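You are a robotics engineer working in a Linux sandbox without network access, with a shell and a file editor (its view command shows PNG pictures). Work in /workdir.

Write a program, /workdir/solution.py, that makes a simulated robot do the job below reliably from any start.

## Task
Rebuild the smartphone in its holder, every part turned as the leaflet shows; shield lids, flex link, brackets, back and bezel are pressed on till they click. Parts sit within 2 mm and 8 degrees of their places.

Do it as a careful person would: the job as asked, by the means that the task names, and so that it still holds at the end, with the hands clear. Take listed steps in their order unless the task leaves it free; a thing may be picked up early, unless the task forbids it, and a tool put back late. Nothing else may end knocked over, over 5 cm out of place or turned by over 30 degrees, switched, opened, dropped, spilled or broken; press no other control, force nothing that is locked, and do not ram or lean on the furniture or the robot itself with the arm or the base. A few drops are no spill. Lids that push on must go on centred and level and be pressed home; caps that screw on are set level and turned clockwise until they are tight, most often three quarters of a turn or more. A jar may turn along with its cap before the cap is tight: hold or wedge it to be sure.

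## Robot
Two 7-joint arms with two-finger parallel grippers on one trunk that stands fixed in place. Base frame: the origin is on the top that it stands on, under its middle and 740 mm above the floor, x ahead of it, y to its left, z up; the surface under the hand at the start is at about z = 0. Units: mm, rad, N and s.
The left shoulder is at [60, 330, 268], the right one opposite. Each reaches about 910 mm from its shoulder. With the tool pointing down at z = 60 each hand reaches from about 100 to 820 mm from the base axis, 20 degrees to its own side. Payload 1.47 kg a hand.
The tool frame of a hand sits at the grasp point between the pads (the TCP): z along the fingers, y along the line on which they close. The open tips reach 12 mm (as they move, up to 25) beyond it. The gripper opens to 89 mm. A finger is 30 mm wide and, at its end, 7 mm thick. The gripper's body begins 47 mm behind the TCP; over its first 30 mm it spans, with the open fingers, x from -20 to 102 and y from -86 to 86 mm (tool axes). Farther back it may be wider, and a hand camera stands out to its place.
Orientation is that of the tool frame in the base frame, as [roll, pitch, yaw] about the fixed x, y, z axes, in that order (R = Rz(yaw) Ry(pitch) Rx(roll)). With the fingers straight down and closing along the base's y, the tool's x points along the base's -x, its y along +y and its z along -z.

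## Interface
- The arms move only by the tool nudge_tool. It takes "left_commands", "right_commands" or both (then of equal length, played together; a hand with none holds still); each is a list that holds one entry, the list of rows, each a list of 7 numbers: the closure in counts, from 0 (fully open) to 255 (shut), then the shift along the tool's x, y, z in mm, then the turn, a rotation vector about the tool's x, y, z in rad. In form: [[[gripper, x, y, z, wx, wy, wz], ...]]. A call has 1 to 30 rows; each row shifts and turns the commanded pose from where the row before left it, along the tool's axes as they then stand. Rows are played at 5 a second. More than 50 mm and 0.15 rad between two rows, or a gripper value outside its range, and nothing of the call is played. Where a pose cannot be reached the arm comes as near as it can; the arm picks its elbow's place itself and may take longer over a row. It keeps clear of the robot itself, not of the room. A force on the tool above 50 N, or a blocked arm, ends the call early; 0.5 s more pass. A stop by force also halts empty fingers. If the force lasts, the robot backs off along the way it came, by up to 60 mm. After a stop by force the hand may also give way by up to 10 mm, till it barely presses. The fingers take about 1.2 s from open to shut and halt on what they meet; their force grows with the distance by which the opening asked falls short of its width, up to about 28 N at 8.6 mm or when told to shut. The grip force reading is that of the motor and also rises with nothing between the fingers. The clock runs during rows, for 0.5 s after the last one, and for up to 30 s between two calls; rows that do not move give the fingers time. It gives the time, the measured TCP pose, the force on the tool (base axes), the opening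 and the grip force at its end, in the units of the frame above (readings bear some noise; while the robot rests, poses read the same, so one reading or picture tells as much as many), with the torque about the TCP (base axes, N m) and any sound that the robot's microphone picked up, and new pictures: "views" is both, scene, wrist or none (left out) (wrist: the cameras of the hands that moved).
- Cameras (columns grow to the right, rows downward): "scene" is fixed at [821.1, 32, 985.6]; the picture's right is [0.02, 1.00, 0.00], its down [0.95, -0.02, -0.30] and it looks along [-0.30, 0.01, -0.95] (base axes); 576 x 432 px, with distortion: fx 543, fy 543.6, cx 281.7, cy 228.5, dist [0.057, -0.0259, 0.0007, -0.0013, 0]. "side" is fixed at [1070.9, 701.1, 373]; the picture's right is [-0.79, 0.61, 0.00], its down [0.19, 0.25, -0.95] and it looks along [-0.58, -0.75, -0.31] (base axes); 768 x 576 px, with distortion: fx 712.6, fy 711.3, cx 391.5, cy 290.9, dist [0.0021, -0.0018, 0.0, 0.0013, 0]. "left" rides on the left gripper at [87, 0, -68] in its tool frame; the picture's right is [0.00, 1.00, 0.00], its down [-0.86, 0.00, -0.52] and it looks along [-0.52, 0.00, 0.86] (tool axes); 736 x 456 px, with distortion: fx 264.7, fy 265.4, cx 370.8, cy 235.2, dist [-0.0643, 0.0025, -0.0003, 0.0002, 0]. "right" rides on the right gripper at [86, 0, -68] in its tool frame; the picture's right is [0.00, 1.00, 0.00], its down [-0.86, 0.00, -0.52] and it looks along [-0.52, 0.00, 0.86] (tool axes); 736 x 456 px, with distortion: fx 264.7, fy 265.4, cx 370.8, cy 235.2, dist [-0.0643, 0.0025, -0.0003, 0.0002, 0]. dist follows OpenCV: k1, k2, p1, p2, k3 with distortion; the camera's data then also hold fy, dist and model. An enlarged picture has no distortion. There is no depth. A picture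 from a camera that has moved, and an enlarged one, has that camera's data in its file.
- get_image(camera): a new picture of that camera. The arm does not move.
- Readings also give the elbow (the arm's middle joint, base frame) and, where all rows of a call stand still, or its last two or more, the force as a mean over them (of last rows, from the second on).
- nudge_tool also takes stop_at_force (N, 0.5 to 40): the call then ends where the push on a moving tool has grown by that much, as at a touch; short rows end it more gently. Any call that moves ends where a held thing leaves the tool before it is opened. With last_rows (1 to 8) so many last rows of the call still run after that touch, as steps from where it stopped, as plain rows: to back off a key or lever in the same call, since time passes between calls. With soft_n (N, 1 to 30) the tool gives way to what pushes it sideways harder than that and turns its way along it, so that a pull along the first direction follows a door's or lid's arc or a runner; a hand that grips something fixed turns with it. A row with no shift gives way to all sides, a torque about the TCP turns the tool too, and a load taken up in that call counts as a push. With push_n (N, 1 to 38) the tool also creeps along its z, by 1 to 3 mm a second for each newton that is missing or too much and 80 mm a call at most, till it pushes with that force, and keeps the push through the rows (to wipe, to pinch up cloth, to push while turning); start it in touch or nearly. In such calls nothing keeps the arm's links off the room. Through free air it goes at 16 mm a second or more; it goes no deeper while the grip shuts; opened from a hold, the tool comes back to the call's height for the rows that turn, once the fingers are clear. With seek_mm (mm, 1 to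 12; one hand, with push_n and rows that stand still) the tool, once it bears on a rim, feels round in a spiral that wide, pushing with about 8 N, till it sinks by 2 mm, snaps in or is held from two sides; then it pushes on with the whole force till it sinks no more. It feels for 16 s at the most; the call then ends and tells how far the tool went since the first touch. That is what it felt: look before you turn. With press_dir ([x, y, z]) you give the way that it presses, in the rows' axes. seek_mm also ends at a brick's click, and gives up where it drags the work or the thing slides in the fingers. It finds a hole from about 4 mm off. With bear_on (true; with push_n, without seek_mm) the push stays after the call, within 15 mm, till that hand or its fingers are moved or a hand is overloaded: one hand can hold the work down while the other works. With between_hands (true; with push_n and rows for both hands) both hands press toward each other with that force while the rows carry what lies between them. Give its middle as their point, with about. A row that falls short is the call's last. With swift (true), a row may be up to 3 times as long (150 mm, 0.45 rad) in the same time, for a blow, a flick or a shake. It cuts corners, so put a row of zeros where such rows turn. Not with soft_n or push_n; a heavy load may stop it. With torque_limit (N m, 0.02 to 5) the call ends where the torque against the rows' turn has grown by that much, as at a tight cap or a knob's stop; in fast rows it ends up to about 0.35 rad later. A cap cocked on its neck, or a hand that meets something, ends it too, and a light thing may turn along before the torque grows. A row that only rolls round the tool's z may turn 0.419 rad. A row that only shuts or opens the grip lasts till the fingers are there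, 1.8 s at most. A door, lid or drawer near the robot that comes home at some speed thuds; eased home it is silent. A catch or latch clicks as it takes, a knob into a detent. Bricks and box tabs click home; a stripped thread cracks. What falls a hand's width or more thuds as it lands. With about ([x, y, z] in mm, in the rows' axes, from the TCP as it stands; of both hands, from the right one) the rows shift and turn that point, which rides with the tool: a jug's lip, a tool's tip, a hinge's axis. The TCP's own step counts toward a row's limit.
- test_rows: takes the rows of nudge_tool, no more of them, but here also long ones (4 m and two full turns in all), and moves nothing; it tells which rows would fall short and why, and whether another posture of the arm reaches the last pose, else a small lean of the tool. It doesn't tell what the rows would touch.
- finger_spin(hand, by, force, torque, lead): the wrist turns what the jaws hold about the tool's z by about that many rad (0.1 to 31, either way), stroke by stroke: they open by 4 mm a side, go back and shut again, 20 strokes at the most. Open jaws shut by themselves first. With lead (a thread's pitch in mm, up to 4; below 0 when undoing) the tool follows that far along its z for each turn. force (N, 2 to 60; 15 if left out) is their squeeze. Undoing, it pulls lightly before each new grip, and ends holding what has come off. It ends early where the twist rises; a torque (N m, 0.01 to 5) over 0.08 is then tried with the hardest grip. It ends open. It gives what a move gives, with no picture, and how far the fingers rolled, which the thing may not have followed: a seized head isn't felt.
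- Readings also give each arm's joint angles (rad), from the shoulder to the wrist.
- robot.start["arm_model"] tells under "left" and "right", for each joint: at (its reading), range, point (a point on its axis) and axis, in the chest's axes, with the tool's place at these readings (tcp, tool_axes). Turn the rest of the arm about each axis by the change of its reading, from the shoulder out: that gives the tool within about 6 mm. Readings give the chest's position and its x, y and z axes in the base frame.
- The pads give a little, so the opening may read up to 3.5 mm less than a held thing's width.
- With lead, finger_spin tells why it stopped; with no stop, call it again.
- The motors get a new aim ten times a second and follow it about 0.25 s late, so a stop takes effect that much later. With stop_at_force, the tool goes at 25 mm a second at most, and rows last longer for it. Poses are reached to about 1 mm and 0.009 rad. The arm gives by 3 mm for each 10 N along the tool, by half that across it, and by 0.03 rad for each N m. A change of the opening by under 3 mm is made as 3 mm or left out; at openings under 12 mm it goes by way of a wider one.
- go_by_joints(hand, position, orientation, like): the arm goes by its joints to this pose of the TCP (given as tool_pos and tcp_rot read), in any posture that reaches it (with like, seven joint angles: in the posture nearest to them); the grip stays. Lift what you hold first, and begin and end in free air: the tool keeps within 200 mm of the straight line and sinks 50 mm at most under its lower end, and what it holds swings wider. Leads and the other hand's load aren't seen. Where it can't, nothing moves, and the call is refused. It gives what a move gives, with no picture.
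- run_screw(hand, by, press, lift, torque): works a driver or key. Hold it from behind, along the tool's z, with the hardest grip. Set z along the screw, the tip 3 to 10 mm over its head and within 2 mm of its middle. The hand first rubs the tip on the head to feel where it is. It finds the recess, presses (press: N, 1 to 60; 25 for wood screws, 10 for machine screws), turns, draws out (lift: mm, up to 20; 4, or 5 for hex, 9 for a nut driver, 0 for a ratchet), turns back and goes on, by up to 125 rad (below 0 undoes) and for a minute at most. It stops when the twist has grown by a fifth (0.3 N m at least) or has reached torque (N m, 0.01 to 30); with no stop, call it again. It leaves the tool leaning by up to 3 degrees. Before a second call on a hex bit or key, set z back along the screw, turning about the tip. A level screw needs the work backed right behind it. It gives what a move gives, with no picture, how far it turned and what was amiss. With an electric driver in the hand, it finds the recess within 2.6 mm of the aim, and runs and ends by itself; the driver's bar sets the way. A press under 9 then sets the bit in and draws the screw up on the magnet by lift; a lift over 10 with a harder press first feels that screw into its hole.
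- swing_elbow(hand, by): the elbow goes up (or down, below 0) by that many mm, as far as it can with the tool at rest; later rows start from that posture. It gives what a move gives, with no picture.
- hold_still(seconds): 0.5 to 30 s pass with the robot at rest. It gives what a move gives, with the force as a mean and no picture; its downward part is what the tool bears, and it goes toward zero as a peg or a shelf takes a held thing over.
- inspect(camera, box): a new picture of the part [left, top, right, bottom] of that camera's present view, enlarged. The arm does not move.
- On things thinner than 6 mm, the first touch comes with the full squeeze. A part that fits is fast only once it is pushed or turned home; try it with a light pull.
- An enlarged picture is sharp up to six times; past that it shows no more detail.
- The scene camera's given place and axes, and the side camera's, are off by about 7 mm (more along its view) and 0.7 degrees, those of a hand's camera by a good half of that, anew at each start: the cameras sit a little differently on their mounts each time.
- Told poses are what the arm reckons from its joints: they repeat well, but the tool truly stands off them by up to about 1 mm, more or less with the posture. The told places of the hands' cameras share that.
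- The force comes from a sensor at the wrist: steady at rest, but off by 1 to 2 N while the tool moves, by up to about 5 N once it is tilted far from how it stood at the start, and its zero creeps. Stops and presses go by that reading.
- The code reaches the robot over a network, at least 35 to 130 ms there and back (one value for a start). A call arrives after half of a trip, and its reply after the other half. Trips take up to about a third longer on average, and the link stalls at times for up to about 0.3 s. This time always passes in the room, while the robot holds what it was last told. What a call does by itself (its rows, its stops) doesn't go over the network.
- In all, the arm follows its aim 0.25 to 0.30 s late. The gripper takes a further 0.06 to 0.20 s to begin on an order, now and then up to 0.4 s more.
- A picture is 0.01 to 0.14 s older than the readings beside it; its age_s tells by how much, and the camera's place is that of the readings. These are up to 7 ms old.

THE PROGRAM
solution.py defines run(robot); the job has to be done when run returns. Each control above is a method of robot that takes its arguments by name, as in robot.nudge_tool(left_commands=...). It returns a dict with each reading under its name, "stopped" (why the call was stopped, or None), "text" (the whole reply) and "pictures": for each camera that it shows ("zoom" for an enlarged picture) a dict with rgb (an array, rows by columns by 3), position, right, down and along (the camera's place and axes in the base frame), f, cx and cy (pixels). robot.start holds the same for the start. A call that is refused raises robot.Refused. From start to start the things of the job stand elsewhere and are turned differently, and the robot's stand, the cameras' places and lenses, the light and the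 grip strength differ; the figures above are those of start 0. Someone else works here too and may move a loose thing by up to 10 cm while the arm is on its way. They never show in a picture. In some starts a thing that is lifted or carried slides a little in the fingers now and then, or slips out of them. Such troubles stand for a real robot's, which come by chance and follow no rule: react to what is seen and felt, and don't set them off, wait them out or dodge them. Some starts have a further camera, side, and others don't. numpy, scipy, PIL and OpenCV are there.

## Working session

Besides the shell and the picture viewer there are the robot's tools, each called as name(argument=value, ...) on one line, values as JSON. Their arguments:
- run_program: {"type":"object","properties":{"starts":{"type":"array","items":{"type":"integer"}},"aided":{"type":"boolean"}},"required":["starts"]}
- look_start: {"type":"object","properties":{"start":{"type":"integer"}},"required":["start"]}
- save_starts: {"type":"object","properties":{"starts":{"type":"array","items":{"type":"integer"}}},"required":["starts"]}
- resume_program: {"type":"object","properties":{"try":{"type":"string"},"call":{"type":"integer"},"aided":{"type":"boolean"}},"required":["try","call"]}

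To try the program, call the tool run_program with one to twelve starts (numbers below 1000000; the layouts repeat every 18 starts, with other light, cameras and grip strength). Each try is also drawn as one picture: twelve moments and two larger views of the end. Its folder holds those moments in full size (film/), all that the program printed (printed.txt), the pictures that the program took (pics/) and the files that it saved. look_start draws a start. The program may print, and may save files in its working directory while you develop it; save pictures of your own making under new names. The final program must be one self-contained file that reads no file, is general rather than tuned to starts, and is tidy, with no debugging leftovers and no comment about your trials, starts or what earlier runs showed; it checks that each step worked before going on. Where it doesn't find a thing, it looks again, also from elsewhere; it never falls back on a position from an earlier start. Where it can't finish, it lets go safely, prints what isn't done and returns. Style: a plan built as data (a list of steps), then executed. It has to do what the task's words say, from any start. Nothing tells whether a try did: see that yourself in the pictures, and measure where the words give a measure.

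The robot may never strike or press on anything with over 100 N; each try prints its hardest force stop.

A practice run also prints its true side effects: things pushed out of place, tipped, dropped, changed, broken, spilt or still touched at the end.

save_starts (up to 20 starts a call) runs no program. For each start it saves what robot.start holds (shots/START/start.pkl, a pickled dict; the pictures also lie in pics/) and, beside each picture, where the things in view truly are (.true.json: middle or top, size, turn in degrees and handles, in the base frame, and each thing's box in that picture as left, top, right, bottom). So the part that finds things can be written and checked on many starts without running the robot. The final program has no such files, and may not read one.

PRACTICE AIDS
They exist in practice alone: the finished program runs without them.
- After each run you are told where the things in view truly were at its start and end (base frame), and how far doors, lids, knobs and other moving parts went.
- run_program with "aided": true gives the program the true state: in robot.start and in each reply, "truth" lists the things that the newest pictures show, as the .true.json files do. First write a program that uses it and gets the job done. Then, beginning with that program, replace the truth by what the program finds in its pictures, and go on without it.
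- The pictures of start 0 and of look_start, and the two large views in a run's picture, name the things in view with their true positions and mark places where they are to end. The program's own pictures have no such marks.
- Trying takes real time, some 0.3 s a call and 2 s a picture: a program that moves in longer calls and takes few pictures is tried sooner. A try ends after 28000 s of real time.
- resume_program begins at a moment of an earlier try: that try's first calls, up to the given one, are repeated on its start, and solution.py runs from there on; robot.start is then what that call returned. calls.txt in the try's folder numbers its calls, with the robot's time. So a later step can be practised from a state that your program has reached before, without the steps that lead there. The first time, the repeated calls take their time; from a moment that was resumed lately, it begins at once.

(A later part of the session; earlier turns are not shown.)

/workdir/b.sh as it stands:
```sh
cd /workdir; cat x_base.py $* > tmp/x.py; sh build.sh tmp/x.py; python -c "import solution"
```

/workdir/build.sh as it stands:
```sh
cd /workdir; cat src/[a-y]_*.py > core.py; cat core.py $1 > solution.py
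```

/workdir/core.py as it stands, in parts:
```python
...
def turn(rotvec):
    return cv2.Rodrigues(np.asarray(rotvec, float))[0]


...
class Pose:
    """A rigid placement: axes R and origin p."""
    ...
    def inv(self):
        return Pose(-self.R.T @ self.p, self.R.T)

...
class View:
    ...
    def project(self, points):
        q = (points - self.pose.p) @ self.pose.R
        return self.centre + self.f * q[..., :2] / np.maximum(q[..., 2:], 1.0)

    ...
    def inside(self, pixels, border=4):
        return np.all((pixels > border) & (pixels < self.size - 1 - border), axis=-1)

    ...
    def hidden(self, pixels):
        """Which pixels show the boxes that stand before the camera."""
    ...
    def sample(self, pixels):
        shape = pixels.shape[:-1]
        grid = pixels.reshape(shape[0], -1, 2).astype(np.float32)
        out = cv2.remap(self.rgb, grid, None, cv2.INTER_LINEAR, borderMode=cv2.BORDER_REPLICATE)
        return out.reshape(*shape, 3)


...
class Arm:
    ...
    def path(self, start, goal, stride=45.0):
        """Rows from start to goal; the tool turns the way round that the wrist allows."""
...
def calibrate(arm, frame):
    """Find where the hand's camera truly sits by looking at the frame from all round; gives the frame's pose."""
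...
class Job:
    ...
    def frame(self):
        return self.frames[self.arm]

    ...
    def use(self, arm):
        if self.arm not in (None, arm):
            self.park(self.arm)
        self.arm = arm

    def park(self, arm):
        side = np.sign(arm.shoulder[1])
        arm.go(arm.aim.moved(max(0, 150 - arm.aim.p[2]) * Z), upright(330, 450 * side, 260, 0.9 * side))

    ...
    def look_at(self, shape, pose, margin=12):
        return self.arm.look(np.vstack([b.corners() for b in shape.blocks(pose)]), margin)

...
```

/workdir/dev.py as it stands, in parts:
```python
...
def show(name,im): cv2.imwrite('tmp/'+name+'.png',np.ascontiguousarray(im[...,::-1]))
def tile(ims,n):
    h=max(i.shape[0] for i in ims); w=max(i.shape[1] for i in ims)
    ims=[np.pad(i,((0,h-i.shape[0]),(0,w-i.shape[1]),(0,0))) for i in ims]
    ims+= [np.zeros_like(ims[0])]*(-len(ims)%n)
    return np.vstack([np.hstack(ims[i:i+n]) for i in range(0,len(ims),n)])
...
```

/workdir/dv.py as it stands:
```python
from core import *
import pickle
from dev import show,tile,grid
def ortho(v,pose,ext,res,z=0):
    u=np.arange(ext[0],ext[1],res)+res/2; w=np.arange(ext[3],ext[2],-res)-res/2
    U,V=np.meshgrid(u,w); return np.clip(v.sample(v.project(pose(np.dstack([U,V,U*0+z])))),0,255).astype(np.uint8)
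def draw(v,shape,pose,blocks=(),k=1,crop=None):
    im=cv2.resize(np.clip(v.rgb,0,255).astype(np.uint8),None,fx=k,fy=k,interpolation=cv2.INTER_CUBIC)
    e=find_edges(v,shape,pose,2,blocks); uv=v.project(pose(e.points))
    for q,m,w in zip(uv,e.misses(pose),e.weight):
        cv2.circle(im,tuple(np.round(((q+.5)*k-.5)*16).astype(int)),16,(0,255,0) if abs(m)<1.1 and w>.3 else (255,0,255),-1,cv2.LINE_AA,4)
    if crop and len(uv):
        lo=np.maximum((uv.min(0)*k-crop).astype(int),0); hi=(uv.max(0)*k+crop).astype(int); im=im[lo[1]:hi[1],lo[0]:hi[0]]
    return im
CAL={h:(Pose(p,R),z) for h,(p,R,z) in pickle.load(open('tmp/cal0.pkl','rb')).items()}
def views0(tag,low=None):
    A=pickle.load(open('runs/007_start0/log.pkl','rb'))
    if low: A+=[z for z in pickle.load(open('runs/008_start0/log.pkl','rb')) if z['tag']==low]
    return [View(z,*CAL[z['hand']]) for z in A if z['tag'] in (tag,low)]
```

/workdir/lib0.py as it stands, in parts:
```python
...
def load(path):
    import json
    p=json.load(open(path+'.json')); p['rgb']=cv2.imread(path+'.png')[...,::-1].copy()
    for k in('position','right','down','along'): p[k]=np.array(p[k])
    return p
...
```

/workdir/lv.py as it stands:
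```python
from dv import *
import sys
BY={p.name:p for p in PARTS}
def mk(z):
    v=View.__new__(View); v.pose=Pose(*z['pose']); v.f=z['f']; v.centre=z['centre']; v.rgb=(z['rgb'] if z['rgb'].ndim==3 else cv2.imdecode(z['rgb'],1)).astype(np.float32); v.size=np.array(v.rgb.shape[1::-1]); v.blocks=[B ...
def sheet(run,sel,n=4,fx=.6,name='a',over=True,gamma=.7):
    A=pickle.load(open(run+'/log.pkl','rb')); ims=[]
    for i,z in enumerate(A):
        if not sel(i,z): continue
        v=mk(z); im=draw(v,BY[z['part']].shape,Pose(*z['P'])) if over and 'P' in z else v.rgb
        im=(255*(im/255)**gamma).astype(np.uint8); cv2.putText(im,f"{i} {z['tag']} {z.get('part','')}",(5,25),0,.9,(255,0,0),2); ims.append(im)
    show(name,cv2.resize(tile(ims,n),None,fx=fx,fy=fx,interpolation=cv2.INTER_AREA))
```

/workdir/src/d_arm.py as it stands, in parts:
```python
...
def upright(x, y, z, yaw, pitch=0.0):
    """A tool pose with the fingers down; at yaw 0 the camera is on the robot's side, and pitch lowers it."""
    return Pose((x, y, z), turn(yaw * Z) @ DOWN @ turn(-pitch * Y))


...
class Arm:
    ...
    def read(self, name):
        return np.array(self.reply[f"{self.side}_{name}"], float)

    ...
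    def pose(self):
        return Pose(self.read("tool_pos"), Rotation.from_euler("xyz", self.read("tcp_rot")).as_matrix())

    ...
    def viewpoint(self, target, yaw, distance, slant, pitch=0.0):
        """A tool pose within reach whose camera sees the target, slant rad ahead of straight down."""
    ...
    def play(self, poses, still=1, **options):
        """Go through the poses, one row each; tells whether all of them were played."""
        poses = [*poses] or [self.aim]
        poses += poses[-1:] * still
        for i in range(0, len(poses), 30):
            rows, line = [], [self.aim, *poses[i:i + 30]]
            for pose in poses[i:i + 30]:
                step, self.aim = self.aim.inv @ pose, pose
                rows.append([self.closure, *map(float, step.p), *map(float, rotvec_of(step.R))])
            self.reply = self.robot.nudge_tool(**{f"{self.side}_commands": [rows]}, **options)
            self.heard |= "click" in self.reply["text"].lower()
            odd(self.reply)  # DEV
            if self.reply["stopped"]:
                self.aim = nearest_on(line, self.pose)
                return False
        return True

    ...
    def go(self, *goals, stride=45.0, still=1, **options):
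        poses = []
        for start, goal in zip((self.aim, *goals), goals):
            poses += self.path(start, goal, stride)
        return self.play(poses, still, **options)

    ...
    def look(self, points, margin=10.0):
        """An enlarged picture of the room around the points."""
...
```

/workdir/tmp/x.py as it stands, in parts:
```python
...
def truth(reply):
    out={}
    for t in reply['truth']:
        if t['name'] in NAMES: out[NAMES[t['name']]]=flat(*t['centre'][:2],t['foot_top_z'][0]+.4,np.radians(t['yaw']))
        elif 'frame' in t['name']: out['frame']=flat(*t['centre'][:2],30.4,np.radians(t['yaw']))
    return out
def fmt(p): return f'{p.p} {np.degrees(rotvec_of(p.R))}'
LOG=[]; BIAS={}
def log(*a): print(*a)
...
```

```bash
cd /workdir; cat > tmp/v24.py <<'E'
import sys; sys.path.insert(0,'.')
from lv import *
from scipy.optimize import least_squares
np.set_printoptions(precision=1,suppress=True,linewidth=200)
A=pickle.load(open('runs/024_start2/log.pkl','rb')); V=[mk(z) for z in A]; print([v.size for v in V],A[0]['ql'])
px=np.array([(330,293),(1049-589,87),(427,523-364),(1024-589,464-364)])/.8
r=least_squares(lambda p:np.concatenate([v.project(p)-q for v,q in zip(V,px)]),[135,277,260.]); print(r.x,r.fun)
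# link frame
q=A[0]['ql']; S=Pose((60,330,268),turn(-q[0]*Z)@turn(q[1]*Y))
ims=[]
for v in V:
    im=np.clip(v.rgb,0,255).astype(np.uint8)
    def line(P,c): 
        cv2.polylines(im,[np.round(v.project(S(P))).astype(np.int32)],False,c,1,cv2.LINE_AA)
    a=np.linspace(0,2*np.pi,50)
    for y in (-50,-75,-100,-125): line(np.c_[50*np.cos(a),y+0*a,50*np.sin(a)],(255,0,0))
    for z in (100,150,200,250): line(np.c_[45*np.cos(a),45*np.sin(a),z+0*a],(0,0,255))
    ims.append(im)
show('a',cv2.resize(tile(ims,2),None,fx=.9,fy=.9))
E
python tmp/v24.py
```

```text
[array([736, 454]), array([736, 454]), array([736, 454]), array([736, 454])] [ 0.2  0.  -0.2  2.3  0.   0.9  1. ]
[161.  268.8 259.4] [-6.9  4.3 -4.1 -2.4 -0.2 -1.7  0.9  1. ]
```

View /workdir/tmp/a.png

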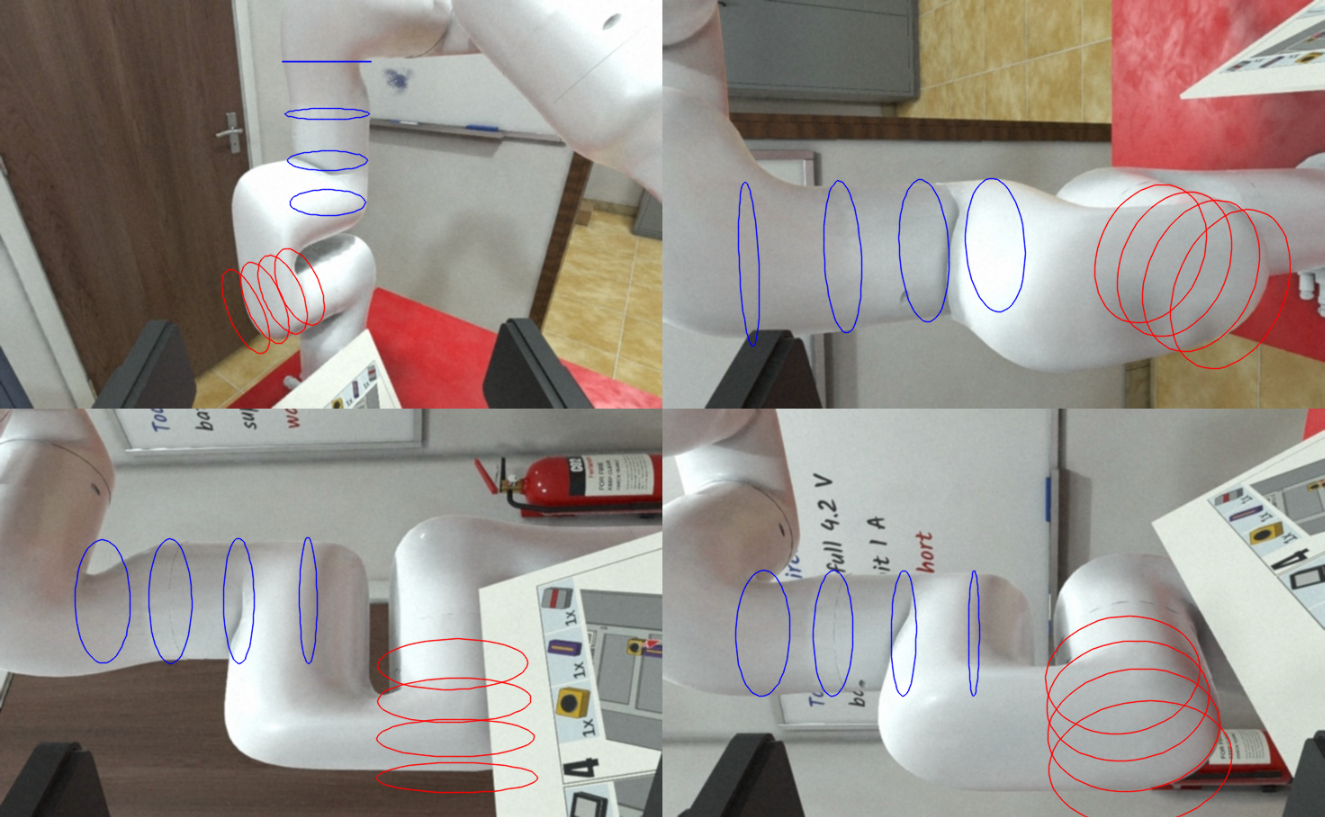

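```bash
cd /workdir
sed -i 's/"click" in self.reply\["text"\].lower()/"snap" in self.reply["text"]/' src/d_arm.py
cat > x_sur.py <<'E'
def raw(tag,a,v,pic,**k):
    LOG.append(dict(tag=tag,side=a.side,rgb=cv2.imencode('.png',np.asarray(pic['rgb']))[1],pose=(v.pose.p,v.pose.R),f=v.f,told_f=v.told_f,centre=v.centre,tool=(v.tool.p,v.tool.R),blocks=[(b.pose.p,b.pose.R,b.half) for b in v.blocks],q=a.read('joint angles'),elbow=a.read('elbow'),**k))
def run(robot):
    last={}; ins=robot.inspect
    def spy(**k): r=ins(**k); last['p']=r['pictures']['zoom']; return r
    class R:
        def __getattr__(s,n): return spy if n=='inspect' else getattr(robot,n)
    T=truth(robot.start); J=Job(R()); F=T.pop('frame'); info=dict(truth=robot.start['truth'],model=robot.start['arm_model'],cal={})
    try:
        J.park(J.arms[1])
        for a in J.arms:
            J.use(a); sg=np.sign(a.shoulder[1])
            a.go(upright(480,100*sg,300,np.pi),upright(480,100*sg,300,np.pi,.5),still=2)
            raw('leaf',a,a.look([(250,y,z) for y in(-400,600) for z in(0,300)]),last['p'])
            a.go(upright(480,100*sg,300,np.pi))
            J.frames[a]=calibrate(a,F); log('cal',fmt(J.frames[a]),a.camera.p,a.zoom); info['cal'][a.side]=(a.camera.p,a.camera.R,a.zoom,J.frame.p,J.frame.R)
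            for y in (110*sg,330*sg,550*sg):
                a.go(a.viewpoint(np.array([500,y,0.]),np.pi-sg*np.pi/2,300,0,-.33),still=2)
                v=a.look([(x,y+d,0) for x in(270,730) for d in(-140,140)],0); raw('over',a,v,last['p'],y=y)
                for p,P in T.items():
                    if abs(P.p[1]-y)<=110: raw('zoom',a,J.look_at(p.shape,P),last['p'],part=p.name,y=y)
    finally: pickle.dump((info,LOG),open('log.pkl','wb'))
E
sh b.sh x_sur.py; python - <<'E'
import pickle
s=pickle.load(open('/workdir/shots/0/start.pkl','rb'))
print(s['arm_model']['right']); print([k for k in s])
E
```

```text
{'at': [1.43658, -0.44, -0.89797, 2.20034, -0.35954, 1.24704, -2.43526], 'range': [[-3.05433, 3.05433], [-2.02458, 2.05949], [-3.05433, 3.05433], [-0.05236, 3.15905], [-3.05433, 3.05433], [-1.65806, 3.10669], [-3.05433, 3.05433]], 'point': [[60.0, -330.0, 0.0], [60.0, -330.0, 0.0], [43.3, -453.7, 265.1], [87.9, -429.8, 279.1], [370.1, -224.7, 238.9], [370.1, -224.7, 238.9], [428.0, -175.4, 141.9]], 'axis': [[0.0, 0.0, 1.0], [-0.991, 0.1339, 0.0], [-0.057, -0.4221, 0.9048], [-0.5228, 0.7847, 0.3331], [0.7211, 0.6155, -0.3181], [-0.6494, 0.7605, -0.0006], [0.0003, -0.0005, -1.0]], 'slides': [False, False, False, False, False, False, False], 'tcp': [428.0, -175.5, -7.9], 'tool_axes': [[-1.0, -0.0005, -0.0003], [-0.0005, 1.0, -0.0005], [0.0003, -0.0005, -1.0]]}
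['stopped', 'text', 't', 'left_tool_pos', 'left_tcp_rot', 'left_force', 'left_wrist_torque', 'left_width', 'left_grip_force', 'left_joint angles', 'left_elbow', 'right_tool_pos', 'right_tcp_rot', 'right_force', 'right_wrist_torque', 'right_width', 'right_grip_force', 'right_joint angles', 'right_elbow', 'chest position', 'chest axes', 'pictures', 'arm_model']
```

run_program(starts=[12], aided=true)

```text
start 12: the program ran to its end; ended at 84 s after 69 calls; force stops 0; side effects: none; picture: runs/025_start12/film.png
truly, at the start (base frame, mm): clamped phone frame middle [500.0, 79.0, 18.0], turned 84.0 degrees; main camera middle [501.0, -155.0, 7.0], turned -77.0 degrees; wide camera middle [580.0, -142.0, 7.0], turned -31.0 degrees; front camera middle [456.0, -289.0, 7.0], turned -168.0 degrees; earpiece middle [301.0, 146.0, 7.0], turned 79.0 degrees; ringer module middle [401.0, -78.0, 11.0], turned 27.0 degrees; headphone jack middle [549.0, 440.0, 7.0], turned 6.0 degrees; vibration unit middle [534.0, 258.0, 7.0], turned -170.0 degrees; antenna module middle [317.0, -51.0, 7.0], turned -62.0 degrees; fingerprint sensor middle [381.0, -238.0, 7.0], turned -91.0 degrees; green main board middle [480.0, -120.0, 15.0], turned 90.0 degrees; blue charging board middle [496.0, 190.0, 16.0], turned 90.0 degrees; smartphone battery middle [515.0, -220.0, 16.0], turned 90.0 degrees; large shield lid middle [560.0, -80.0, 15.0], turned 90.0 degrees; small shield lid middle [560.0, -140.0, 15.0], turned 90.0 degrees; main flex link middle [430.0, 260.0, 14.0], turned 90.0 degrees
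truly, at the end (base frame, mm): clamped phone frame middle [500.0, 79.0, 18.0], turned 84.0 degrees; main camera middle [501.0, -155.0, 7.0], turned -77.0 degrees; wide camera middle [580.0, -142.0, 7.0], turned -31.0 degrees; front camera middle [456.0, -289.0, 7.0], turned -168.0 degrees; earpiece middle [301.0, 146.0, 7.0], turned 79.0 degrees; ringer module middle [401.0, -78.0, 11.0], turned 27.0 degrees; headphone jack middle [549.0, 440.0, 7.0], turned 6.0 degrees; vibration unit middle [534.0, 258.0, 7.0], turned -170.0 degrees; antenna module middle [317.0, -51.0, 7.0], turned -62.0 degrees; fingerprint sensor middle [381.0, -238.0, 7.0], turned -91.0 degrees; green main board middle [480.0, -120.0, 15.0], turned 90.0 degrees; blue charging board middle [496.0, 190.0, 16.0], turned 90.0 degrees; smartphone battery middle [515.0, -220.0, 16.0], turned 90.0 degrees; large shield lid middle [560.0, -80.0, 15.0], turned 90.0 degrees; small shield lid middle [560.0, -140.0, 15.0], turned 90.0 degrees; main flex link middle [430.0, 260.0, 14.0], turned 90.0 degrees
      TEXT right joints allow a turn about the tool's z of: [6.283, -1.745]
      TEXT left joints allow a turn about the tool's z of: [3.665, -2.793]
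cal [500.44  79.36  31.23] [-0.08  0.04 83.87] [ 92.15   1.56 -72.03] 1.0011016755232927
cal [499.71  79.44  30.26] [ 0.02 -0.04 83.93] [ 87.37  -2.42 -65.58] 1.0001116425243006
```

```bash
cd /workdir; cat > tmp/v.py <<'E'
import sys; sys.path.insert(0,'.')
from lv import *
info,A=pickle.load(open('runs/025_start12/log.pkl','rb'))
ims=[cv2.imdecode(z['rgb'],1) for z in A if z['tag'] in('leaf','over')]
print([i.shape for i in ims]); 
for z in A:
    if z['tag']!='zoom': print(z['tag'],z['side'],z['q'],z['f'])
show('a',cv2.resize(tile(ims,3),None,fx=.75,fy=.75,interpolation=cv2.INTER_AREA))
E
python tmp/v.py
```

```text
[(454, 736, 3), (454, 736, 3), (454, 736, 3), (454, 736, 3), (454, 736, 3), (454, 736, 3), (454, 736, 3), (454, 736, 3)]
leaf left [ 0.415  0.419 -0.026  1.272  0.202  1.911  0.414] 197.3
over left [ 0.154 -0.024  0.056  2.185  0.4    0.948 -1.593] 376.414229996758
over left [-0.093  0.019 -0.202  2.101  0.353  1.145 -2.032] 378.61665368290926
over left [-0.349  0.393 -0.405  1.62   0.398  1.407 -2.431] 378.61665368290926
leaf right [0.374 0.419 0.033 1.271 0.183 1.909 0.426] 197.3
over right [-0.302 -0.03   0.51   2.162  0.412  0.976 -1.59 ] 372.64159800455445
over right [-0.51   0.01   0.223  2.093  0.346  1.157 -2.018] 372.541586840302
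over right [-0.709  0.363  0.037  1.614  0.25   1.381 -2.32 ] 372.64159800455445
```

View /workdir/tmp/a.png

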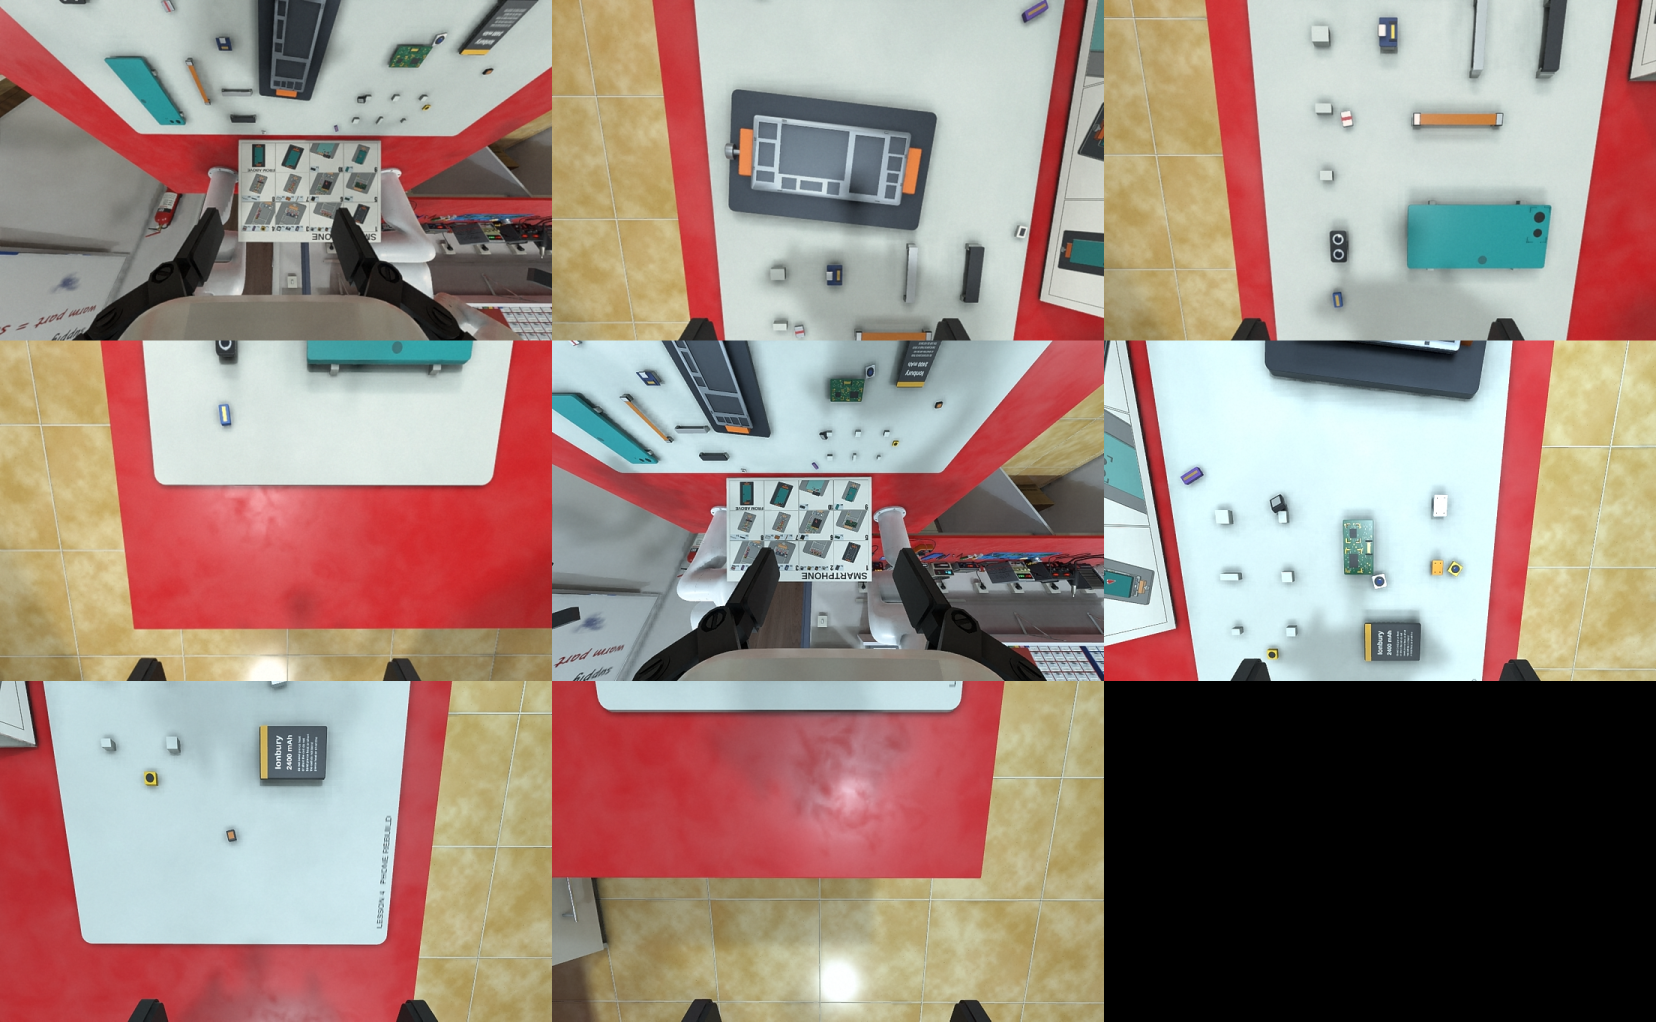

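```bash
cd /workdir; cat > sv.py <<'E'
from lv import *
np.set_printoptions(precision=2,suppress=True,linewidth=200)
def mkv(z):
    v=mk(z); v.rgb=cv2.GaussianBlur(v.rgb,(0,0),.7); v.told_f=z.get('told_f',z['f']); return v
def load(run):
    info,A=pickle.load(open(run+'/log.pkl','rb'))
    for z in A: z['v']=mkv(z)
    return info,A
E
cat > tmp/v.py <<'E'
import sys; sys.path.insert(0,'.')
from sv import *
info,A=load('runs/025_start12')
ims=[]
for z in A:
    if z['tag']!='over' or abs(z['y'])>400: continue
    v=z['v']; U,V=np.meshgrid(np.arange(260,740.),np.arange(z['y']-130,z['y']+130.))
    px=v.project(np.dstack([U,V,U*0+9])); im=(16*np.sqrt(v.sample(px))).clip(0,255).astype(np.uint8)
    bg=cv2.medianBlur(im,41); d=np.abs(im.astype(float)-bg).max(2)
    g=cv2.morphologyEx(im,cv2.MORPH_GRADIENT,np.ones((3,3))).max(2)
    o=np.dstack([d>20,d>10,g>12]).astype(np.uint8)*255
    ims+=[im,o]
show('a',cv2.resize(tile(ims,2),None,fx=1.3,fy=1.3))
E
python tmp/v.py
```

```text
(no output)
```

View /workdir/tmp/a.png

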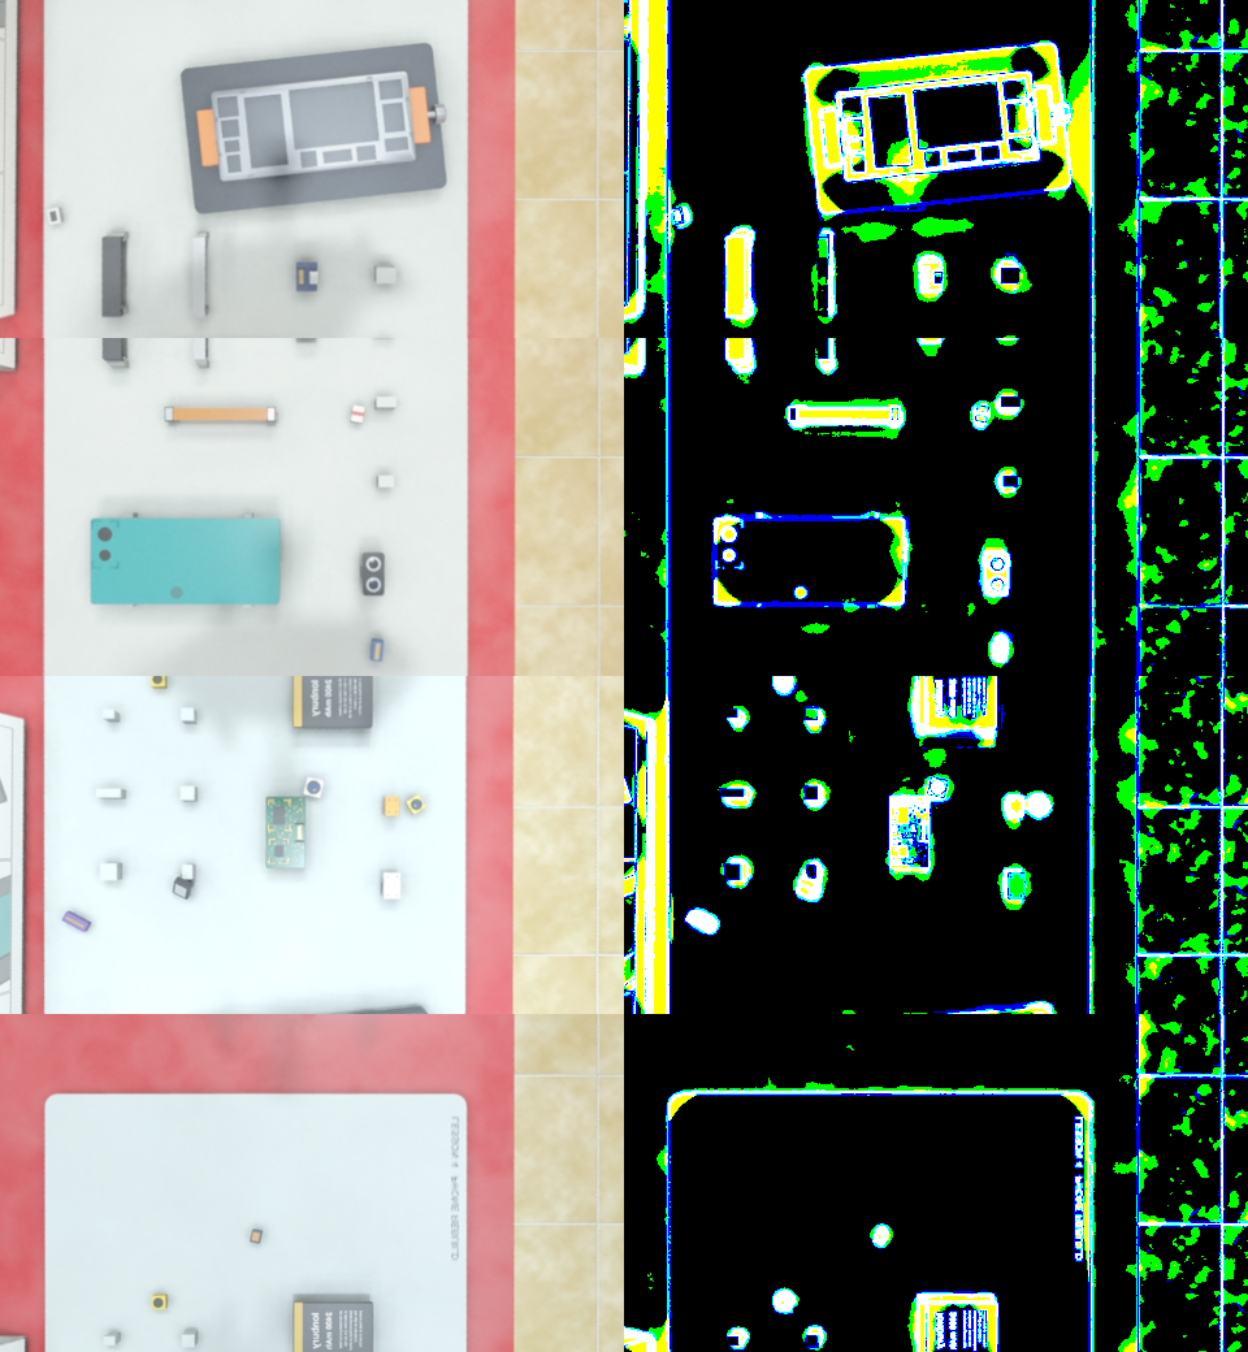

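```bash
cd /workdir; python - <<'E'
s=open('x_sur.py').read()
s=s.replace('''def run(robot):''','''def spots0(v,y):
    U,V=np.meshgrid(np.arange(260,740.),np.arange(y-130,y+130.))
    px=v.project(np.dstack([U,V,U*0+9])); im=(16*np.sqrt(v.sample(px))).clip(0,255).astype(np.uint8)
    d=np.abs(im.astype(float)-cv2.medianBlur(im,41)).max(2); g=cv2.morphologyEx(im,cv2.MORPH_GRADIENT,np.ones((3,3))).max(2)
    m=cv2.morphologyEx(((d>12)&(g>9)).astype(np.uint8),cv2.MORPH_OPEN,np.ones((2,2)))*v.inside(px)*~v.hidden(px)
    s=cv2.GaussianBlur(m.astype(np.float32),(0,0),5); k=(s>.15)&(s>=cv2.dilate(s,np.ones((13,13))))&(np.abs(V-y)<=112)
    return np.c_[U[k],V[k],U[k]*0+9]
def run(robot):''')
s=s.replace('''            a.go(upright(480,100*sg,300,np.pi))
''','''            a.go(upright(330,110*sg,450,np.pi,.25),still=2)
            raw('leaf2',a,a.look([(250,y,z) for y in(-400,600) for z in(0,300)]),last['p'])
            a.go(upright(480,100*sg,300,np.pi))
''')
s=s.replace('''                for p,P in T.items():
                    if abs(P.p[1]-y)<=110: raw('zoom',a,J.look_at(p.shape,P),last['p'],part=p.name,y=y)
''','''                S=[s for s in spots0(v,y) if not np.all(np.abs(F.inv(s)[:2])<(60,100)) and 275<s[0]<700]+[P.p for P in T.values() if abs(P.p[1]-y)<=110]
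                S.sort(key=lambda s:s[1])
                while S:
                    near=[S[0]]
                    for s in sorted(S[1:],key=lambda s:np.linalg.norm(s-S[0])):
                        if np.all(np.ptp(near+[s],axis=0)[:2]<(125,62)): near.append(s)
                    S=[s for s in S if not any(s is n for n in near)]
                    raw('zoom',a,a.look(near,20),last['p'],spots=np.array(near),y=y)
''')
open('x_sur.py','w').write(s)
E
sh b.sh x_sur.py
```

```text
(no output)
```

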